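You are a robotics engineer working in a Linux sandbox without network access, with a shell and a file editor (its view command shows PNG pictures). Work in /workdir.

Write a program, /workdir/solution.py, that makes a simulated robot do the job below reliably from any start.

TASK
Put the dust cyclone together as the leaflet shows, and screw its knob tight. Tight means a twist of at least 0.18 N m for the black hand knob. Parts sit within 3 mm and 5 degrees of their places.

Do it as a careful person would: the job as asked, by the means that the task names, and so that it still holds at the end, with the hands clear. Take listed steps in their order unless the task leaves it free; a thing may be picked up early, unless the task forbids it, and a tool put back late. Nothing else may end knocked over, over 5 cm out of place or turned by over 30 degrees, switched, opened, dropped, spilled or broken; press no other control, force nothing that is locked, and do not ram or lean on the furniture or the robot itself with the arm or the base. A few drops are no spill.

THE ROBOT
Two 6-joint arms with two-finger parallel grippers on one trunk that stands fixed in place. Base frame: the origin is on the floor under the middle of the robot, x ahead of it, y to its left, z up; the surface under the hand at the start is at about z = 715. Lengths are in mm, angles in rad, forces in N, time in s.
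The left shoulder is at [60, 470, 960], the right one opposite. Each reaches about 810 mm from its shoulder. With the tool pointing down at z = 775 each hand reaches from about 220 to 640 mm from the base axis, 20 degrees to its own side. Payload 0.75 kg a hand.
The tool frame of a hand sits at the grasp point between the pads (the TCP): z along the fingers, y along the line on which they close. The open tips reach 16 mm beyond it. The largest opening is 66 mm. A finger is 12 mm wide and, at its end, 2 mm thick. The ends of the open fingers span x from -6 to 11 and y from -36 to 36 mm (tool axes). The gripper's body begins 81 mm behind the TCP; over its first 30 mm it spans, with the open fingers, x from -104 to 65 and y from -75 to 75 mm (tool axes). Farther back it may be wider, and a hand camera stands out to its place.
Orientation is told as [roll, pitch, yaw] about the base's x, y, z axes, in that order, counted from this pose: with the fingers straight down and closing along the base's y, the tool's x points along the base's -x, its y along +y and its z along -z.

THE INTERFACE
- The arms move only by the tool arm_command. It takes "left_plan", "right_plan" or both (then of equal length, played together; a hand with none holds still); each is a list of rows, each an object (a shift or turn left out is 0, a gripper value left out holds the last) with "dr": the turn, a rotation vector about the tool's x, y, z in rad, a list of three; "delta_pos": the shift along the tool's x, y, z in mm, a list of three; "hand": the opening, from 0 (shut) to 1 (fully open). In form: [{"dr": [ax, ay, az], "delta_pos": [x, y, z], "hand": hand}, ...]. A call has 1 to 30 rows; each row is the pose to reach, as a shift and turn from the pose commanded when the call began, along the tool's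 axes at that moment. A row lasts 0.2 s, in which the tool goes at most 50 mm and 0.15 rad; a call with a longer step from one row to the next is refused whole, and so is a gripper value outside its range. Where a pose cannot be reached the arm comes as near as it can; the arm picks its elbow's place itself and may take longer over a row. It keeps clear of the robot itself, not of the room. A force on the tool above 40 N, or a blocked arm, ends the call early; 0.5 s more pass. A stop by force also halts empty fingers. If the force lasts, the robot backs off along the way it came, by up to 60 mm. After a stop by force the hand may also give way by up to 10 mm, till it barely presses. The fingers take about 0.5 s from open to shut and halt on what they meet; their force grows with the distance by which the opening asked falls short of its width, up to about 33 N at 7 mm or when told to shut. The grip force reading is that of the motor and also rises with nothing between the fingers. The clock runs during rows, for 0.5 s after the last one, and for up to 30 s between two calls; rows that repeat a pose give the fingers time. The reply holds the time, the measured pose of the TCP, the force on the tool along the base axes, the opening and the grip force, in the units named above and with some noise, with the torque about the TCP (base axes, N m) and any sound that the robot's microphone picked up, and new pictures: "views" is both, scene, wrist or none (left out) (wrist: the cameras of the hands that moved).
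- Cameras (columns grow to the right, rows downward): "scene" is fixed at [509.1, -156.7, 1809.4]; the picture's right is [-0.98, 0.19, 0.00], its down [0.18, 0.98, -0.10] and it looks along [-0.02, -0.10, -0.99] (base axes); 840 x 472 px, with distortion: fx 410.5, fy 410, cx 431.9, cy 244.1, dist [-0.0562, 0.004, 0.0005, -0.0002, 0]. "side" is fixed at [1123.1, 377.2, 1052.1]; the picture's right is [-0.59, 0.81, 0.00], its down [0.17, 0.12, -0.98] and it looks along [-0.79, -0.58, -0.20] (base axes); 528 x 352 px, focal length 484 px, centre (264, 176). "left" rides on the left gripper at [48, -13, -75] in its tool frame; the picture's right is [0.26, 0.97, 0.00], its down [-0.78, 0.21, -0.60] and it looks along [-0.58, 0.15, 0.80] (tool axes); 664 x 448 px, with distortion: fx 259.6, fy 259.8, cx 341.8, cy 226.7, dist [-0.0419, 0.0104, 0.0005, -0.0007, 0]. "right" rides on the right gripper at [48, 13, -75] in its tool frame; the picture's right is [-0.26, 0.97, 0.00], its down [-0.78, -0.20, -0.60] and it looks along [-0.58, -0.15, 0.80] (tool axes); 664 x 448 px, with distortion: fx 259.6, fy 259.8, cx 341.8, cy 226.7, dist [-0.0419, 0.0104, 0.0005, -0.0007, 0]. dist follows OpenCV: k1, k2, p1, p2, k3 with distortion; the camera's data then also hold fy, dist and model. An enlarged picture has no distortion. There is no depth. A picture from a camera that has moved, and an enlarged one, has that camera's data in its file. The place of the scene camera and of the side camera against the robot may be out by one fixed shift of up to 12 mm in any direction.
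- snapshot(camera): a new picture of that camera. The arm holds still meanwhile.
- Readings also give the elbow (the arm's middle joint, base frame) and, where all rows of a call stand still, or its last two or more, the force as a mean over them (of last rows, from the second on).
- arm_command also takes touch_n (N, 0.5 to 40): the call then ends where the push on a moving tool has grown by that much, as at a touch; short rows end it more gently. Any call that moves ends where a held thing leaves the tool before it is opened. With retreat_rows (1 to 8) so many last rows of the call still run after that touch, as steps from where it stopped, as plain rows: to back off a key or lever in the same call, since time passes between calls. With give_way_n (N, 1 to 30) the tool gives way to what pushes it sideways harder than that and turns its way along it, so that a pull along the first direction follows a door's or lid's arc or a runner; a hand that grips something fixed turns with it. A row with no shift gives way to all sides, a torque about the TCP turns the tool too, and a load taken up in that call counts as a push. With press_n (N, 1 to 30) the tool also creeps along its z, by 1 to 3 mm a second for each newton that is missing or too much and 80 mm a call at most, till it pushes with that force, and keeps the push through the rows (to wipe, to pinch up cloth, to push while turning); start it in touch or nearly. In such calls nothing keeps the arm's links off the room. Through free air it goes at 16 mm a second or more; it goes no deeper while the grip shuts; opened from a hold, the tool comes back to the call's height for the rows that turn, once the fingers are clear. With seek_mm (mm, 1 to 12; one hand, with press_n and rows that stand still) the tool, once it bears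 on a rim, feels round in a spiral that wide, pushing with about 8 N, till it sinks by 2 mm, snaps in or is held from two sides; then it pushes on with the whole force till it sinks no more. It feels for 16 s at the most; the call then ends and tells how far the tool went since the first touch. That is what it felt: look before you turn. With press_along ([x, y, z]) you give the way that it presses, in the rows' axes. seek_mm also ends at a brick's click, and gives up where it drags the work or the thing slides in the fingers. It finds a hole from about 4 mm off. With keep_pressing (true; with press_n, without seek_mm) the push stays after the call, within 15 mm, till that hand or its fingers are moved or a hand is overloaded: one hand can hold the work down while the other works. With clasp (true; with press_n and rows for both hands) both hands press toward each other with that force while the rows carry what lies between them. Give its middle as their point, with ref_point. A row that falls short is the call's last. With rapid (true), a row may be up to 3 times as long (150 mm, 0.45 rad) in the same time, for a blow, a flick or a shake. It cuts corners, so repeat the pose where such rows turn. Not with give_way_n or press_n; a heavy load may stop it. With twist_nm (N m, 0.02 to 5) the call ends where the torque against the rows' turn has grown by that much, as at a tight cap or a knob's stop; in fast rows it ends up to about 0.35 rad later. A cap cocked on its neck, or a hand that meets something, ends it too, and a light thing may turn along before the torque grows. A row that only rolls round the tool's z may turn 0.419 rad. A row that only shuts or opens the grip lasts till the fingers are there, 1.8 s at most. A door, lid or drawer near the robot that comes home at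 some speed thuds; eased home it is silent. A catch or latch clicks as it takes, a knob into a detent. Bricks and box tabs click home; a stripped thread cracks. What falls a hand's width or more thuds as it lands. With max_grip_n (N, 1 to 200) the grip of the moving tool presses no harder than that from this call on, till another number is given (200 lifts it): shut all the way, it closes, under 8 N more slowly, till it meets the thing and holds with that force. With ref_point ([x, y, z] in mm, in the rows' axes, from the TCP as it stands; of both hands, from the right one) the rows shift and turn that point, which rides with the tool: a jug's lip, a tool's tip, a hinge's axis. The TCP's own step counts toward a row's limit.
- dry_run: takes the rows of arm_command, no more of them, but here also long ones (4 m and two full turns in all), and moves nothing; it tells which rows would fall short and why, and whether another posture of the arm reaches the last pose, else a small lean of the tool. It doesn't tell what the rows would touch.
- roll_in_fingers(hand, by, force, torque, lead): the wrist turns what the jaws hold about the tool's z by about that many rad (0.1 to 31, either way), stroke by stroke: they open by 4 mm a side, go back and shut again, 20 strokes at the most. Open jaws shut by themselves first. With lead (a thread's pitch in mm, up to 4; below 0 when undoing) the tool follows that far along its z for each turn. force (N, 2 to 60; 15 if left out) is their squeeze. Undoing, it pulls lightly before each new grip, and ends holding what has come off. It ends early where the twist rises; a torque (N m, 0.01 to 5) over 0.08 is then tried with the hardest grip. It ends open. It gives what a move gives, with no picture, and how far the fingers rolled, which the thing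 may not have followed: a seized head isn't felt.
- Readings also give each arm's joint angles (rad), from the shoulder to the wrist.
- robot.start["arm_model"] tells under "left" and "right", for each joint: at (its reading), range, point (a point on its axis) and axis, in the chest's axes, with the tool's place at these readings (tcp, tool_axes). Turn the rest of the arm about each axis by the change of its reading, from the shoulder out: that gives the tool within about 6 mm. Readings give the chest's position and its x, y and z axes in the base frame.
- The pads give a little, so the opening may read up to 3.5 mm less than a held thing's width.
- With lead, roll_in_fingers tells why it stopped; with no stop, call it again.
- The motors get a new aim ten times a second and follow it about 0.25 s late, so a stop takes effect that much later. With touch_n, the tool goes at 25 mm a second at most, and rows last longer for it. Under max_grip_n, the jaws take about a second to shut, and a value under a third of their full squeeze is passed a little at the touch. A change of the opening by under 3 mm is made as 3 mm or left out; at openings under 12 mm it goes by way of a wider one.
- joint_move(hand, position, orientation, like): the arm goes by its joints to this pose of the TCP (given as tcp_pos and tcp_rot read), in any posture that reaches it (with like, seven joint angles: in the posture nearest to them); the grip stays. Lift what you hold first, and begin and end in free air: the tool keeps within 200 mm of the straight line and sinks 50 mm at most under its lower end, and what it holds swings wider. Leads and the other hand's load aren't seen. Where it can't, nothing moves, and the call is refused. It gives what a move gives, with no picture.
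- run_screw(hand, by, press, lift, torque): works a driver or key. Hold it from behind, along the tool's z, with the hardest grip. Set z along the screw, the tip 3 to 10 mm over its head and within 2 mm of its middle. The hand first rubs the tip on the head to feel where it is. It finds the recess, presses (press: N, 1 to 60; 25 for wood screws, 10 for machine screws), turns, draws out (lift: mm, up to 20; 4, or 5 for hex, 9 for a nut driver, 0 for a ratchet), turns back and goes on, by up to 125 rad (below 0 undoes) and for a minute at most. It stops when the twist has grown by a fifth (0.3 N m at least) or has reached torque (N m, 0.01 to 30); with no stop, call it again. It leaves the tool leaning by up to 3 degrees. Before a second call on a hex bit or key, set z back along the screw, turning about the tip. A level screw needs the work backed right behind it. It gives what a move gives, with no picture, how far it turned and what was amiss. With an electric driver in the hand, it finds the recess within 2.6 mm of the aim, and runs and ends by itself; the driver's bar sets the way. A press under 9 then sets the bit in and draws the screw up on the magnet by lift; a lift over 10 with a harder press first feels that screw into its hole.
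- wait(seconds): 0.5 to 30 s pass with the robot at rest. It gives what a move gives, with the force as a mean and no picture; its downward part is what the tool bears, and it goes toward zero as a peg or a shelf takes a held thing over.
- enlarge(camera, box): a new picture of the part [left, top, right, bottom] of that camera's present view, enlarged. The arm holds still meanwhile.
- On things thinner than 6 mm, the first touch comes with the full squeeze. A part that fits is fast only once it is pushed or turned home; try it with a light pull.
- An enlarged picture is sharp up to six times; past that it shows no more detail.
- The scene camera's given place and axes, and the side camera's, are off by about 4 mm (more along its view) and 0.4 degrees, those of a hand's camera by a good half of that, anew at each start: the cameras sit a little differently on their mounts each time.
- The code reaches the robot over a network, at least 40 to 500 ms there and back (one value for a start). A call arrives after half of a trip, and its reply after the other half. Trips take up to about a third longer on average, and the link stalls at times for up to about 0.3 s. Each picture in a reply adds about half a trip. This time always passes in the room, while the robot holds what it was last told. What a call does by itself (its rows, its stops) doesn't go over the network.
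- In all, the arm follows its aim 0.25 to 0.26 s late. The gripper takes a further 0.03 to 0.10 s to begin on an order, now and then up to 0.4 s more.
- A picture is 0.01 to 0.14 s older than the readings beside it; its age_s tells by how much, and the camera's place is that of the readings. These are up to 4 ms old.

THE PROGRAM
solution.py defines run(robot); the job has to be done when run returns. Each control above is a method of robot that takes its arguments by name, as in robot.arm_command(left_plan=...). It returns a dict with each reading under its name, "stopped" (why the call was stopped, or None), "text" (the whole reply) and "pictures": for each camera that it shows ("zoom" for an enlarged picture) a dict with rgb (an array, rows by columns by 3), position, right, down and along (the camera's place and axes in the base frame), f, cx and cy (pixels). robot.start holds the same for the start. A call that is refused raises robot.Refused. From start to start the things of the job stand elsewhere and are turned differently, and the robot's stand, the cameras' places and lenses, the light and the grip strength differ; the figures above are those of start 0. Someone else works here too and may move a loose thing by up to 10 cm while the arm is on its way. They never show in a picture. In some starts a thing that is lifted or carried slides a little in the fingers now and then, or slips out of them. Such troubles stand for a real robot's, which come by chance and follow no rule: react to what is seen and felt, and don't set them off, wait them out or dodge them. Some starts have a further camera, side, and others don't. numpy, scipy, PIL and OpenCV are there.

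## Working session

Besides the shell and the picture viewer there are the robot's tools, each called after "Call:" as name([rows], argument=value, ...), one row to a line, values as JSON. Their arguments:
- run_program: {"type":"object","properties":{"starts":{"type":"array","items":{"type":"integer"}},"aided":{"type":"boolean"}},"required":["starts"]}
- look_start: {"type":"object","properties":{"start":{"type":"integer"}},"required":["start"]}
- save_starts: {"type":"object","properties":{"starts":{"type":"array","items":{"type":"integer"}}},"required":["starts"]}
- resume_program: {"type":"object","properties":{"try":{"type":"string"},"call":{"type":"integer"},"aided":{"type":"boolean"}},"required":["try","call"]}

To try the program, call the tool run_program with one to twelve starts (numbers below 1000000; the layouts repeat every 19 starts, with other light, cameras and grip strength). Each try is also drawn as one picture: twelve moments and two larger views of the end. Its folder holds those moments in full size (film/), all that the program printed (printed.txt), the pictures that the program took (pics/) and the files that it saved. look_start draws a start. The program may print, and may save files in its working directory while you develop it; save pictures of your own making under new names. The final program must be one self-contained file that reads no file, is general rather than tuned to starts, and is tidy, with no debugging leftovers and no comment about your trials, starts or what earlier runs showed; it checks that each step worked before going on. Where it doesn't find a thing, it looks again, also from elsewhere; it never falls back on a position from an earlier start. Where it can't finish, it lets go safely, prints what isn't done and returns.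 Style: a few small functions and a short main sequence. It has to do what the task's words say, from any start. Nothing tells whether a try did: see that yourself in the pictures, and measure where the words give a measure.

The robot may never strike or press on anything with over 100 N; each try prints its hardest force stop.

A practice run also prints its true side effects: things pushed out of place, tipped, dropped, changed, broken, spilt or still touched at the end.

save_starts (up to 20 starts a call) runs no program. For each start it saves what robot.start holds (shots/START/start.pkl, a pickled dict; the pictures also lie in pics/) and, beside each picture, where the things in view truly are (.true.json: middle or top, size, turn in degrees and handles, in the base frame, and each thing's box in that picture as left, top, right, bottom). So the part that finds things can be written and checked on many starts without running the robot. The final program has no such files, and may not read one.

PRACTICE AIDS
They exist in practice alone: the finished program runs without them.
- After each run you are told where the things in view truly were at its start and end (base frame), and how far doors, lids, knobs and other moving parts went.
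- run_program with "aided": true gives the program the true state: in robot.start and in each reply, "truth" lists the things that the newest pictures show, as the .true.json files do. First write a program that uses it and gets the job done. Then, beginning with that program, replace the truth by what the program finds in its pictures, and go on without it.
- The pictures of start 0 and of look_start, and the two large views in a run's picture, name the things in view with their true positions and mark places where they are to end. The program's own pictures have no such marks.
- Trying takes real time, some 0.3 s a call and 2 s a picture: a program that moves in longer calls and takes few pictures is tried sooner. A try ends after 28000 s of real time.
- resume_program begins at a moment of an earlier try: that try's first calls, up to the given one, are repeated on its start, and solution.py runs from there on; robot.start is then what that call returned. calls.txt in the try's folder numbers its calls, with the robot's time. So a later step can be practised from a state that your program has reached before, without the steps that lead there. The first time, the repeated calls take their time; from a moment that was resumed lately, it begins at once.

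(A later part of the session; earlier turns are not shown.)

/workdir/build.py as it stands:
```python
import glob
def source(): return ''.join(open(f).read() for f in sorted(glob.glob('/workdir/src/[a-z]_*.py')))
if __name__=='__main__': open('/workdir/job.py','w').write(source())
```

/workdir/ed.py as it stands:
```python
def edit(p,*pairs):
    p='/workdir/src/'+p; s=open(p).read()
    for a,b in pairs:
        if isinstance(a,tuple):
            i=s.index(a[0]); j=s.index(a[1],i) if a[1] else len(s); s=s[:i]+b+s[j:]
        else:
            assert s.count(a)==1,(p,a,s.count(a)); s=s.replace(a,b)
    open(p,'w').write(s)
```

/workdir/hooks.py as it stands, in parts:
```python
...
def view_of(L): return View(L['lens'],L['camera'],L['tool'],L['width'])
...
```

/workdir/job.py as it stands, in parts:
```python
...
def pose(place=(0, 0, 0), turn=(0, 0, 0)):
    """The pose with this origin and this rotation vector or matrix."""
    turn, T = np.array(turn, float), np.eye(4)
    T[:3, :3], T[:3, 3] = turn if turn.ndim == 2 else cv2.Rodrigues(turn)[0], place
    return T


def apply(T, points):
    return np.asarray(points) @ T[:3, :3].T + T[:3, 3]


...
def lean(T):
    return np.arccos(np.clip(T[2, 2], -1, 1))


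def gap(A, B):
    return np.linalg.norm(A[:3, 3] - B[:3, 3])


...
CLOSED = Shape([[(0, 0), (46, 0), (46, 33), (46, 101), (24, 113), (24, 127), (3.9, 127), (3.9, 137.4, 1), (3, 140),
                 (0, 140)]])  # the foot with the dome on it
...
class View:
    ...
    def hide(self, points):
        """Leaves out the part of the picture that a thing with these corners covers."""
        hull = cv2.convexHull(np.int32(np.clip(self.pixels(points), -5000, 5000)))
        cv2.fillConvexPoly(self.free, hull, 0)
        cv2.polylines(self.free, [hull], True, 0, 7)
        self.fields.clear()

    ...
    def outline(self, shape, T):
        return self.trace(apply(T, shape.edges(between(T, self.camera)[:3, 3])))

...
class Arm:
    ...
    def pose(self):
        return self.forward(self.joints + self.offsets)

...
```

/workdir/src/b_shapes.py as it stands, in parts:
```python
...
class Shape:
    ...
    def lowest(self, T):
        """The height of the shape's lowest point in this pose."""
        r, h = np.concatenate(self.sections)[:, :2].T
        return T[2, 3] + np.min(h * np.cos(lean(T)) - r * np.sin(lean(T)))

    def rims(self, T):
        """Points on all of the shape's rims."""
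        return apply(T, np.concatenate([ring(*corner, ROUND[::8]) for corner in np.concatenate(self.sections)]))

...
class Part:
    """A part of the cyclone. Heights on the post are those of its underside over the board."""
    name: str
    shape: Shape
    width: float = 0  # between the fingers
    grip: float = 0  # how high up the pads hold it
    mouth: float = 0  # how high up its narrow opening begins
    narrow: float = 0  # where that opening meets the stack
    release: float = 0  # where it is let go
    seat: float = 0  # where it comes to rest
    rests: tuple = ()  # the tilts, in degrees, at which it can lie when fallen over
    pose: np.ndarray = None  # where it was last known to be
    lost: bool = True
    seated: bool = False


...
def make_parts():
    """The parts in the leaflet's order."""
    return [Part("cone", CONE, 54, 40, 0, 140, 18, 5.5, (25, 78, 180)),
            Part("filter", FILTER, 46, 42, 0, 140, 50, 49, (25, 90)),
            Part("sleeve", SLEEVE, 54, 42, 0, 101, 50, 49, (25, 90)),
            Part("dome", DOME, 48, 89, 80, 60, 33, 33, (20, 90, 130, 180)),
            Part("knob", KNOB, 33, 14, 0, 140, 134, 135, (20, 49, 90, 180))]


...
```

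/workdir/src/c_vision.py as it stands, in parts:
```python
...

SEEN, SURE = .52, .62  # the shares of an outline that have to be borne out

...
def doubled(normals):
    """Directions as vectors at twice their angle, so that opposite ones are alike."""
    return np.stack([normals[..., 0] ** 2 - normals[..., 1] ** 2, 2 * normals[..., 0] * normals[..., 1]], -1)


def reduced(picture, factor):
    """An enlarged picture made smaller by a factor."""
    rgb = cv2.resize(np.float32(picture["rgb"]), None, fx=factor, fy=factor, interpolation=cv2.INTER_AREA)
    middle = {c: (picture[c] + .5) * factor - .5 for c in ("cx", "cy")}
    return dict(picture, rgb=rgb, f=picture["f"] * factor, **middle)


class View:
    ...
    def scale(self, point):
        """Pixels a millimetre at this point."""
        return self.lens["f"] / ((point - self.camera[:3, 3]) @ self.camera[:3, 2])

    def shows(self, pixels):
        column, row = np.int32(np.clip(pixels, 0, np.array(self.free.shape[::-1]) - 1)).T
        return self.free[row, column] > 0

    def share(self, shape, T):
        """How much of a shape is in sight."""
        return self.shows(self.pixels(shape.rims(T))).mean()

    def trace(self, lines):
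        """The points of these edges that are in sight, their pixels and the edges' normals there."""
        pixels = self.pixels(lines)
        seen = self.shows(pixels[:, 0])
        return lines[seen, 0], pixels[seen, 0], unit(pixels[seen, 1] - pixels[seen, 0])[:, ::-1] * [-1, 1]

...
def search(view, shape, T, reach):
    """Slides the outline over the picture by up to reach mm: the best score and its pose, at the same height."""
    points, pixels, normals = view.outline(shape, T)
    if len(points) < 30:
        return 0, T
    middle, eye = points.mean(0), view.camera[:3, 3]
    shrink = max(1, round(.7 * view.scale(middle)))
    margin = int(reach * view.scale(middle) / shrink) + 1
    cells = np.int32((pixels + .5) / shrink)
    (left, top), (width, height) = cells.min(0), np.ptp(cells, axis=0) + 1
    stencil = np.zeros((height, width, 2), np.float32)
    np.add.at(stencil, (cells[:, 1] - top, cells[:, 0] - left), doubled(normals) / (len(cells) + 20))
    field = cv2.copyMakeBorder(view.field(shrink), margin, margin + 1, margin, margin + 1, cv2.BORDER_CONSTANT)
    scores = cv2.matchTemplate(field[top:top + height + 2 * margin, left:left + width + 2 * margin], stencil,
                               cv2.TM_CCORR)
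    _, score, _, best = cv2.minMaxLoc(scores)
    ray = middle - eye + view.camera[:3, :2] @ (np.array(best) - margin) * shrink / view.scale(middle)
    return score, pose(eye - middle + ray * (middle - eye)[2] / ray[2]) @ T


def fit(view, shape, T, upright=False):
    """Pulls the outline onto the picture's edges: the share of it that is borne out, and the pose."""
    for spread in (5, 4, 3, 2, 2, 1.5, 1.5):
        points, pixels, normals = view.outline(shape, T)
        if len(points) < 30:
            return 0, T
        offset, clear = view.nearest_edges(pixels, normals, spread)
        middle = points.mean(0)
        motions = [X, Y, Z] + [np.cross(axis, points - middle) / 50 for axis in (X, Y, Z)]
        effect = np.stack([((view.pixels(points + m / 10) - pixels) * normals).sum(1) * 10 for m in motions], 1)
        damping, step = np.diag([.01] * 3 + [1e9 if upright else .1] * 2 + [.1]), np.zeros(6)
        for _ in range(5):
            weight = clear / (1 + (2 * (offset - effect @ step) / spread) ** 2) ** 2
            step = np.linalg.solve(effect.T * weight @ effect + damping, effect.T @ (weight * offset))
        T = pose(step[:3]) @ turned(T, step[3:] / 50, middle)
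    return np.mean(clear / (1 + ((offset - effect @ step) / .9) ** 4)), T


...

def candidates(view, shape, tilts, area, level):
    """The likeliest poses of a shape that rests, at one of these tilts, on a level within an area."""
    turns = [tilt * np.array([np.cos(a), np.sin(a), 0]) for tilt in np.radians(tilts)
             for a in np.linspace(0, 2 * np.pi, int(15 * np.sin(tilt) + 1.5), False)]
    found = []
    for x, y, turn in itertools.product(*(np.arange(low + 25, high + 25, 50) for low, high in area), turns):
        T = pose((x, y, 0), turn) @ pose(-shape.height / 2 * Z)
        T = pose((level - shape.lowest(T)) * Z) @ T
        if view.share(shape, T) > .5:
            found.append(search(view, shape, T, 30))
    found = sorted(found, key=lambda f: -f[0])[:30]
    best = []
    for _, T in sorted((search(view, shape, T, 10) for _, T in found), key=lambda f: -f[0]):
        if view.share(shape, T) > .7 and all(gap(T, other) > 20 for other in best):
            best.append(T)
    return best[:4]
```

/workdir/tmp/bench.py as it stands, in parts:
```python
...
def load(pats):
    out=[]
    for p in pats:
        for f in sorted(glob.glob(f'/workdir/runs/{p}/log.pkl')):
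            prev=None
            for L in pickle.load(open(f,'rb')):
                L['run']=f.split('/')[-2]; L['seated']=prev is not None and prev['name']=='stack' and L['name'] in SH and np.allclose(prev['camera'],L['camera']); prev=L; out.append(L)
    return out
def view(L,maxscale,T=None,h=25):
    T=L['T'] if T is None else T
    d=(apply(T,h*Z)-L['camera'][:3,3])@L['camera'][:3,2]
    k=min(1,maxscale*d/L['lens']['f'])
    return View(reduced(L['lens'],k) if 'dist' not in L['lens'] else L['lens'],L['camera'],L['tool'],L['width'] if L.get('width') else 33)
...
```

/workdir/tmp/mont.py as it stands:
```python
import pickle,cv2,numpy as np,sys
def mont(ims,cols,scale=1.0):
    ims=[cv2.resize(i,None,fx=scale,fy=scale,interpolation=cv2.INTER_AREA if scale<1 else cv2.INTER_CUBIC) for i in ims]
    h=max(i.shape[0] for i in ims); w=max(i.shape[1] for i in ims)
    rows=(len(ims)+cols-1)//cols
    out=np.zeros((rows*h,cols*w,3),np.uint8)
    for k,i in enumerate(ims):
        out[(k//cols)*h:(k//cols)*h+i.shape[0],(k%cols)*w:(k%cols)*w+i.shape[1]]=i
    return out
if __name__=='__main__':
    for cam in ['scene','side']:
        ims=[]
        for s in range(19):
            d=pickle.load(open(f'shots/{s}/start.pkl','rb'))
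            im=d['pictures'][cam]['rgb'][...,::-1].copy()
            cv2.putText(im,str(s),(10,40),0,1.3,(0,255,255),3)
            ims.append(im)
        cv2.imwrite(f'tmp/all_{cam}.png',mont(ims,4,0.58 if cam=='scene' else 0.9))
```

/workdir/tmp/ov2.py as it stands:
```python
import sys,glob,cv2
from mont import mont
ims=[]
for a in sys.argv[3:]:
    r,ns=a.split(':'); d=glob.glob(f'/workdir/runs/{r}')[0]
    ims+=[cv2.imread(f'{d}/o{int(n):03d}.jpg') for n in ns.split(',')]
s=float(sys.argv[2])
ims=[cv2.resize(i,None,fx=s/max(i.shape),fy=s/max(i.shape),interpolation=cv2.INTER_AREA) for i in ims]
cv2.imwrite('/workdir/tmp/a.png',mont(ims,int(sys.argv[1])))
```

```bash
cd /workdir && cp -r src src_old3 && cp job.py job_old3.py && python3 - <<'E'
from ed import edit
edit('c_vision.py',
('''def reduced(picture, factor):''','''def weights(pixels, normals, spacing):
    """How much each point of an outline counts: crowded points less, and both directions of the picture alike."""
    _, cell, count = np.unique(np.int32(pixels / spacing) @ [1, 4096], return_inverse=True, return_counts=True)
    spread = normals.T / count[cell] @ normals + np.eye(2) / 10
    return (normals @ np.linalg.inv(spread) * normals).sum(1) / count[cell] / 2


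def reduced(picture, factor):'''),
('''    np.add.at(stencil, (cells[:, 1] - top, cells[:, 0] - left), doubled(normals) / (len(cells) + 20))
''','''    shares = weights(pixels, normals, 3 * view.scale(middle)) * len(cells) / (len(cells) + 20)
    np.add.at(stencil, (cells[:, 1] - top, cells[:, 0] - left), doubled(normals) * shares[:, None])
'''),
('''    return np.mean(clear / (1 + ((offset - effect @ step) / .9) ** 4)), T
''','''    borne_out = clear / (1 + ((offset - effect @ step) / .9) ** 4)
    return weights(pixels, normals, 3 * view.scale(middle)) @ borne_out, T
'''))
E
python3 build.py; cat > tmp/ev.py <<'E'
import sys,pickle,glob; sys.path.insert(0,'/workdir')
from job import *
import job,hooks
np.set_printoptions(suppress=True,precision=2)
rows=[]
for f in sorted(glob.glob('runs/02[1-5]*/log.pkl')):
    for l in pickle.load(open(f,'rb')):
        if l['name'] in ('cone','filter','sleeve','knob','dome','foot'):
            v=hooks.view_of(l); sh=getattr(job,l['name'].upper())
            q,T=fit(v,sh,l['T'])
            rows.append((f[5:16],l['n'],l['name'],l['q'],q,np.degrees(lean(l['T']))))
pickle.dump(rows,open('tmp/ev.pkl','wb'))
for k in ('foot','cone','filter','sleeve','dome','knob'):
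    r=[x for x in rows if x[2]==k]
    print(k,len(r),np.histogram([x[4] for x in r],np.arange(0,1.01,.05))[0], np.histogram([x[3] for x in r],np.arange(0,1.01,.05))[0],sep='\n  ')
    print('   mid:',[(x[0][2:].replace('_start','s'),x[1],round(x[3],2),round(x[4],2),int(x[5])) for x in r if .36<x[4]<.56])
E
time python3 tmp/ev.py | sed 's/np.float64//g'
```

```text
foot
  79
  [ 0  0  0  0  0  0  0  0  1  0  1  2  5 14 28 28  0  0  0  0]
  [ 0  0  0  0  0  0  0  0  0  1  1  1  4 15 37 20  0  0  0  0]
   mid: [('1s22', 6, (0.47), (0.44), 0), ('5s37', 6, (0.54), (0.53), 1)]
cone
  155
  [ 1  0  0 11 32 19  7  9  5  2  1  1  2  1  5 12  3 16 22  6]
  [ 1  0  1  4 27 23  8  2  4  6  7  4  0  3  8 11  8 15 18  5]
   mid: [('1s22', 12, (0.58), (0.52), 24), ('5s28', 11, (0.49), (0.49), 0), ('5s28', 29, (0.36), (0.4), 2), ('5s28', 34, (0.76), (0.55), 85), ('5s28', 38, (0.53), (0.37), 75), ('5s28', 43, (0.51), (0.37), 76), ('5s28', 44, (0.65), (0.43), 85), ('5s28', 52, (0.43), (0.36), 83), ('5s28', 64, (0.52), (0.38), 75), ('5s28', 69, (0.55), (0.43), 73), ('5s28', 71, (0.58), (0.36), 87), ('5s28', 72, (0.66), (0.43), 84), ('5s32', 33, (0.42), (0.44), 3), ('5s32', 38, (0.43), (0.41), 2), ('5s32', 39, (0.38), (0.39), 10), ('5s32', 46, (0.49), (0.39), 78), ('5s35', 11, (0.48), (0.48), 0)]
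filter
  98
  [ 0  1  5 12  9  2  1  7  0  0  1  1  9  1 18 21 10  0  0  0]
  [ 0  0  5 12 11  0  2  2  5  0  0  1  8  4 11 26 11  0  0  0]
   mid: [('1s25', 11, (0.36), (0.37), 0), ('1s25', 34, (0.59), (0.55), 1), ('5s25', 11, (0.36), (0.39), 0), ('5s32', 14, (0.41), (0.37), 13), ('5s37', 14, (0.41), (0.36), 0), ('5s37', 40, (0.43), (0.37), 20), ('5s37', 41, (0.44), (0.39), 0), ('5s37', 42, (0.43), (0.39), 0)]
sleeve
  79
  [ 0  0  0  7  5  2  3  0  0  1  2  5 10 16 12  7  7  1  1  0]
  [ 0  0  1  4  6  3  2  0  2  0  0  5 10 15 14 10  5  1  1  0]
   mid: [('1s22', 52, (0.61), (0.54), 0), ('1s22', 53, (0.61), (0.54), 0), ('5s25', 42, (0.64), (0.56), 0), ('5s37', 70, (0.45), (0.45), 0)]
dome
  202
  [ 0  0  2 15 54 29  8  5  6  4  2 11  9 23 19 14  1  0  0  0]
  [ 0  0  0  3 49 30 11 10 11  9  4  7 12 23 21 11  1  0  0  0]
   mid: [('1s19', 91, (0.49), (0.47), 1), ('1s19', 95, (0.38), (0.4), 3), ('1s19', 99, (0.43), (0.46), 0), ('1s19', 103, (0.51), (0.56), 1), ('1s19', 108, (0.36), (0.38), 1), ('1s19', 113, (0.39), (0.44), 0), ('1s19', 121, (0.41), (0.43), 1), ('1s19', 125, (0.51), (0.55), 1), ('1s19', 133, (0.5), (0.5), 179), ('1s19', 145, (0.42), (0.37), 179), ('1s19', 166, (0.37), (0.38), 0), ('1s22', 68, (0.43), (0.46), 0), ('1s22', 76, (0.41), (0.44), 0), ('1s22', 84, (0.46), (0.42), 2), ('1s22', 89, (0.42), (0.44), 0), ('1s22', 97, (0.5), (0.52), 179), ('1s22', 100, (0.62), (0.36), 79), ('1s22', 118, (0.49), (0.46), 2), ('1s22', 122, (0.67), (0.56), 178)]
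knob
  290
  [ 2  0  4 36 46 39 15 11  8  6  1  0 14 56 27 21  3  1  0  0]
  [ 2  0  0  5 26 50 23 11  4 11 15 12 28 52 31 17  3  0  0  0]
   mid: [('5s28', 119, (0.42), (0.41), 6), ('5s35', 37, (0.54), (0.43), 77), ('5s35', 43, (0.57), (0.36), 51), ('5s35', 44, (0.59), (0.37), 49), ('5s35', 45, (0.62), (0.38), 51), ('5s35', 76, (0.61), (0.46), 38), ('5s35', 101, (0.52), (0.47), 102), ('5s35', 103, (0.62), (0.45), 51), ('5s35', 109, (0.49), (0.41), 101), ('5s35', 110, (0.61), (0.5), 77), ('5s35', 113, (0.55), (0.37), 50), ('5s35', 121, (0.5), (0.42), 102), ('5s35', 134, (0.5), (0.45), 102), ('5s35', 135, (0.57), (0.52), 77), ('5s35', 140, (0.62), (0.38), 51), ('5s35', 149, (0.5), (0.4), 102), ('5s35', 150, (0.56), (0.44), 77), ('5s35', 156, (0.61), (0.37), 49), ('5s35', 164, (0.49), (0.45), 102), ('5s35', 165, (0.27), (0.41), 86), ('5s35', 177, (0.52), (0.46), 102), ('5s37', 82, (0.4), (0.42), 12), ('5s37', 83, (0.4), (0.39), 12)]
real	0m19.007s
user	0m18.082s
sys	0m1.127s
```

```bash
cd /workdir/tmp;  python3 ov2.py 6 270 021_start22:12,68,84,97,122 025_start32:33,38,39,46 021_start19:91,99,103,133 025_start35:110,135 025_start37:82,83,40,41,42,70 025_start28:119,11 025_start35:11
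```

```text
(no output)
```

View /workdir/tmp/a.png

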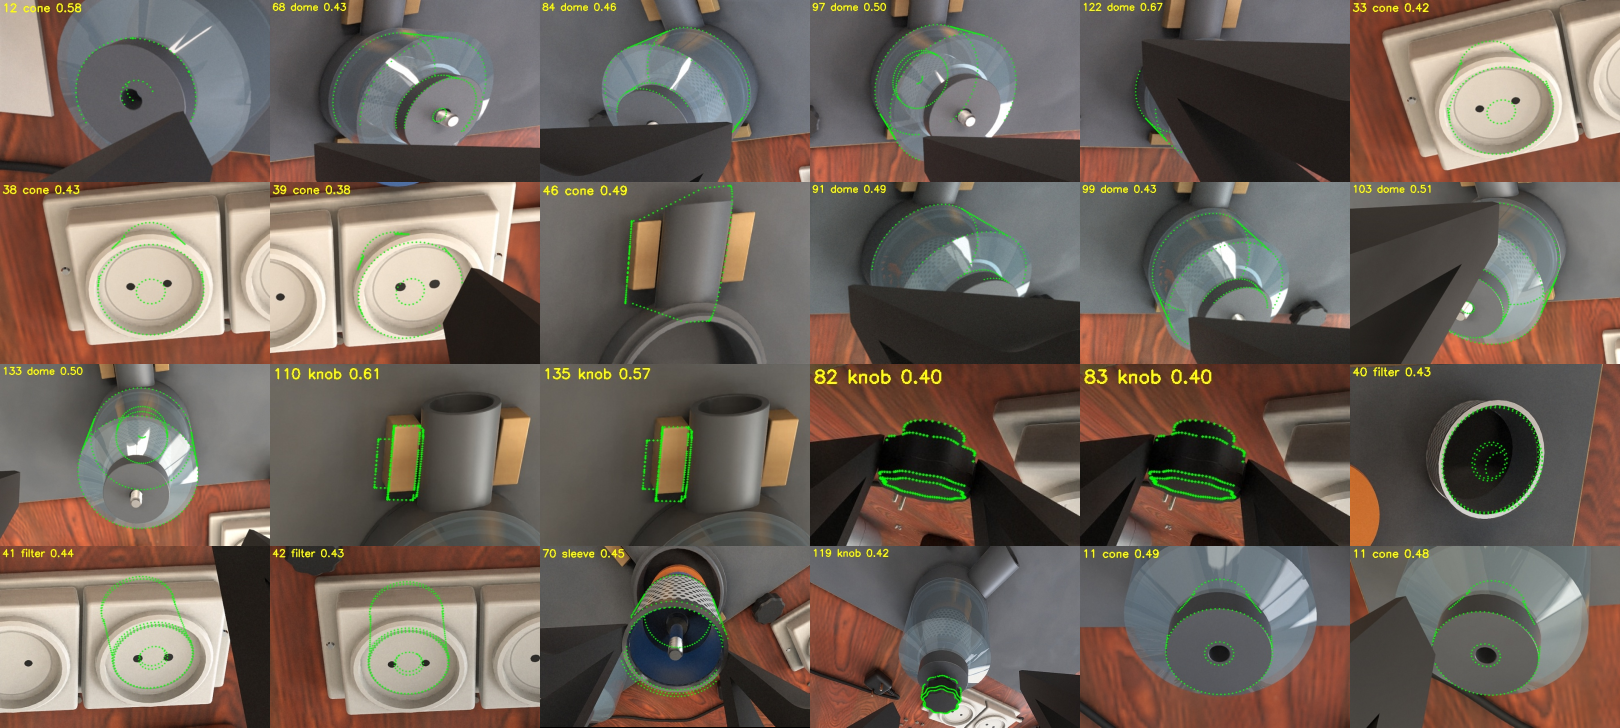

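```bash
cd /workdir && python3 - <<'E'
from ed import edit
edit('c_vision.py',
('SEEN, SURE = .52, .62  # the shares of an outline that have to be borne out',
 'FAINT, LIKELY, SEEN, SURE = .33, .42, .5, .6  # shares of an outline that the picture bears out'),
('''    def trace(self, lines):''','''    def may_show(self, part, T):
        """Whether a part in this pose is mostly in sight, and the picture has its colour there."""
        pixels = self.pixels(part.shape.rims(T))
        inside = np.zeros_like(self.free)
        cv2.fillConvexPoly(inside, cv2.convexHull(np.int32(np.clip(pixels, -5000, 5000))), 1)
        if self.shows(pixels).mean() < .7 or not (inside & self.free).any():
            return False
        red, green, blue = np.median(self.rgb[inside & self.free > 0], 0) + 10
        return green < part.lightest and part.redness[0] < np.log(red / blue) < part.redness[1]

    def trace(self, lines):'''),
(('def candidates(',None),'''def candidates(view, part, tilts, area, level):
    """The likeliest poses of a part that rests, at one of these tilts, on a level within an area."""
    turns = [tilt * np.array([np.cos(a), np.sin(a), 0]) for tilt in np.radians(tilts)
             for a in np.linspace(0, 2 * np.pi, int(15 * np.sin(tilt) + 1.5), False)]
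    shape, found, best = part.shape, [], []
    for x, y, turn in itertools.product(*(np.arange(low + 25, high + 25, 50) for low, high in area), turns):
        T = pose((x, y, 0), turn) @ pose(-shape.height / 2 * Z)
        T = pose((level - shape.lowest(T)) * Z) @ T
        if view.shows(view.pixels(shape.rims(T))).mean() > .5:
            found.append(search(view, shape, T, 30))
    found = (T for _, T in sorted(found, key=lambda f: -f[0])[:200] if view.may_show(part, T))
    for _, T in sorted((search(view, shape, T, 10) for T in itertools.islice(found, 30)), key=lambda f: -f[0]):
        if all(gap(T, other) > 20 for other in best):
            best.append(T)
    return best[:4]
'''),
(('    def share(self','    def may_show'),''))
edit('b_shapes.py',
('''    pose: np.ndarray = None''','''    redness: tuple = (-9, 9)  # the range of log(red / blue) in pictures of it
    lightest: float = 999  # and the most green
    pose: np.ndarray = None'''),
('5.5, (25, 78, 180)),','5.5, (25, 75, 180), (.35, 9)),'),
('140, 50, 49, (25, 90)),\n            Part("sleeve"','140, 50, 49, (25, 90), (-9, .5)),\n            Part("sleeve"'),
('101, 50, 49, (25, 90)),','101, 50, 49, (25, 90), (-9, .6)),'),
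('(20, 49, 90, 180))]','(20, 49, 90, 180), (-.4, .35), 120)]'))
E
python3 build.py; cat > tmp/cand.py <<'E'
import sys,pickle,glob,time; sys.path.insert(0,'/workdir')
from job import *
import job,hooks
np.set_printoptions(suppress=True,precision=0)
P={p.name:p for p in make_parts()}
for run,name,true in (('025_start28','cone',(493,270,737)),('025_start35','knob',(561,158,732))):
    n=0
    for l in pickle.load(open(f'runs/{run}/log.pkl','rb')):
        if l['name']=='survey':
            v=hooks.view_of(l); p=P[name]; x,y,z=l['foot'][:3,3]
            T=pose(true)@pose(-p.shape.height/2*Z)
            if v.shows(v.pixels(p.shape.rims(T))).mean()<.7: continue
            t0=time.time()
            C=candidates(v,p,(0,*p.rests),[(x-190,x+140),(y-300,y+360)],z)
            print(run,l['n'],[(int(np.linalg.norm(apply(T,p.shape.height/2*Z)-true)),int(np.degrees(lean(T))),round(float(search(v,p.shape,T,3)[0]),2)) for T in C],f'{time.time()-t0:.1f}')
            n+=1
            if n>9: break
E
python3 tmp/cand.py
```

```text
025_start28 25 [(15, 75, 0.49), (532, 75, 0.43), (12, 75, 0.42), (20, 25, 0.38)] 4.0
025_start28 29 [(14, 75, 0.49), (13, 75, 0.4), (22, 25, 0.39), (13, 75, 0.4)] 3.5
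025_start28 37 [(31, 25, 0.49), (19, 75, 0.52), (589, 75, 0.42), (361, 75, 0.37)] 3.3
025_start28 54 [(18, 75, 0.49), (29, 25, 0.48), (588, 75, 0.43), (360, 75, 0.41)] 3.3
025_start28 67 [(16, 75, 0.49), (532, 75, 0.46), (20, 25, 0.42), (12, 75, 0.39)] 3.9
025_start28 69 [(16, 75, 0.43), (368, 75, 0.38), (24, 75, 0.37), (25, 25, 0.36)] 4.2
025_start28 73 [(17, 75, 0.51), (13, 75, 0.42), (22, 25, 0.39), (24, 75, 0.4)] 3.7
025_start35 0 [(311, 90, 0.47), (291, 49, 0.39), (248, 49, 0.41), (315, 90, 0.39)] 6.0
025_start35 20 [(289, 90, 0.46), (293, 90, 0.39), (251, 49, 0.4), (272, 19, 0.41)] 5.7
025_start35 25 [(285, 19, 0.42), (265, 49, 0.42), (231, 90, 0.41), (10, 49, 0.4)] 6.9
025_start35 29 [(13, 90, 0.43), (249, 19, 0.4), (11, 90, 0.41), (261, 49, 0.4)] 6.4
025_start35 37 [(248, 49, 0.44), (292, 90, 0.43), (286, 49, 0.4), (272, 19, 0.37)] 6.1
025_start35 41 [(271, 90, 0.51), (227, 49, 0.43), (498, 90, 0.4), (273, 90, 0.42)] 7.7
025_start35 67 [(14, 90, 0.45), (244, 90, 0.43), (14, 90, 0.44), (274, 90, 0.41)] 7.1
025_start35 77 [(11, 90, 0.45), (12, 90, 0.41), (315, 49, 0.35), (305, 90, 0.3)] 6.0
025_start35 80 [(12, 90, 0.5), (10, 90, 0.41), (329, 90, 0.35), (208, 19, 0.34)] 5.5
025_start35 88 [(288, 90, 0.46), (272, 19, 0.41), (293, 90, 0.43), (16, 90, 0.41)] 6.0
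```

```bash
cd /workdir && cat > tmp/cand.py <<'E'
import sys,pickle,glob,time; sys.path.insert(0,'/workdir')
from job import *
import job,hooks
from mont import mont
np.set_printoptions(suppress=True,precision=0)
P={p.name:p for p in make_parts()}
ims=[]
for run,name,true in (('025_start35','knob',(561,158,732)),):
    n=0
    for l in pickle.load(open(f'runs/{run}/log.pkl','rb')):
        if l['name']=='survey' and l['n']>0:
            v=hooks.view_of(l); p=P[name]; x,y,z=l['foot'][:3,3]
            v.hide(CLOSED.rims(l['foot']))
            T=pose(true)@pose(-p.shape.height/2*Z)
            if v.shows(v.pixels(p.shape.rims(T))).mean()<.7: continue
            t0=time.time()
            C=candidates(v,p,(0,*p.rests),[(x-190,x+140),(y-300,y+360)],z)
            print(run,l['n'],[(int(np.linalg.norm(apply(T,p.shape.height/2*Z)-true)),int(np.degrees(lean(T))),round(float(search(v,p.shape,T,3)[0]),2),round(float(fit(v,p.shape,T)[0]),2)) for T in C],f'{time.time()-t0:.1f}')
            im=np.uint8(v.rgb[...,::-1]).copy()
            for T in C:
                for u in v.outline(p.shape,T)[1][::3]: im[int(u[1]),int(u[0])]=(0,255,0)
            ims.append(im)
            n+=1
            if n>5: break
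cv2.imwrite('tmp/a.png',mont(ims,3))
E
python3 tmp/cand.py
```

```text
025_start35 20 [(266, 49, 0.38, 0.34), (272, 19, 0.41, 0.38), (292, 90, 0.4, 0.57), (16, 90, 0.36, 0.49)] 5.7
025_start35 25 [(265, 49, 0.42, 0.46), (276, 0, 0.38, 0.37), (10, 49, 0.4, 0.36), (12, 90, 0.4, 0.41)] 6.8
025_start35 29 [(13, 90, 0.43, 0.43), (268, 49, 0.43, 0.41), (268, 49, 0.42, 0.43), (11, 90, 0.41, 0.42)] 5.7
025_start35 37 [(265, 49, 0.44, 0.45), (272, 19, 0.37, 0.4), (16, 90, 0.37, 0.47), (479, 19, 0.34, 0.28)] 5.6
025_start35 41 [(271, 90, 0.51, 0.62), (266, 49, 0.47, 0.63), (498, 90, 0.44, 0.49), (258, 19, 0.42, 0.41)] 6.7
025_start35 67 [(268, 49, 0.48, 0.48), (14, 90, 0.45, 0.45), (14, 90, 0.44, 0.47), (153, 49, 0.33, 0.35)] 6.6
```

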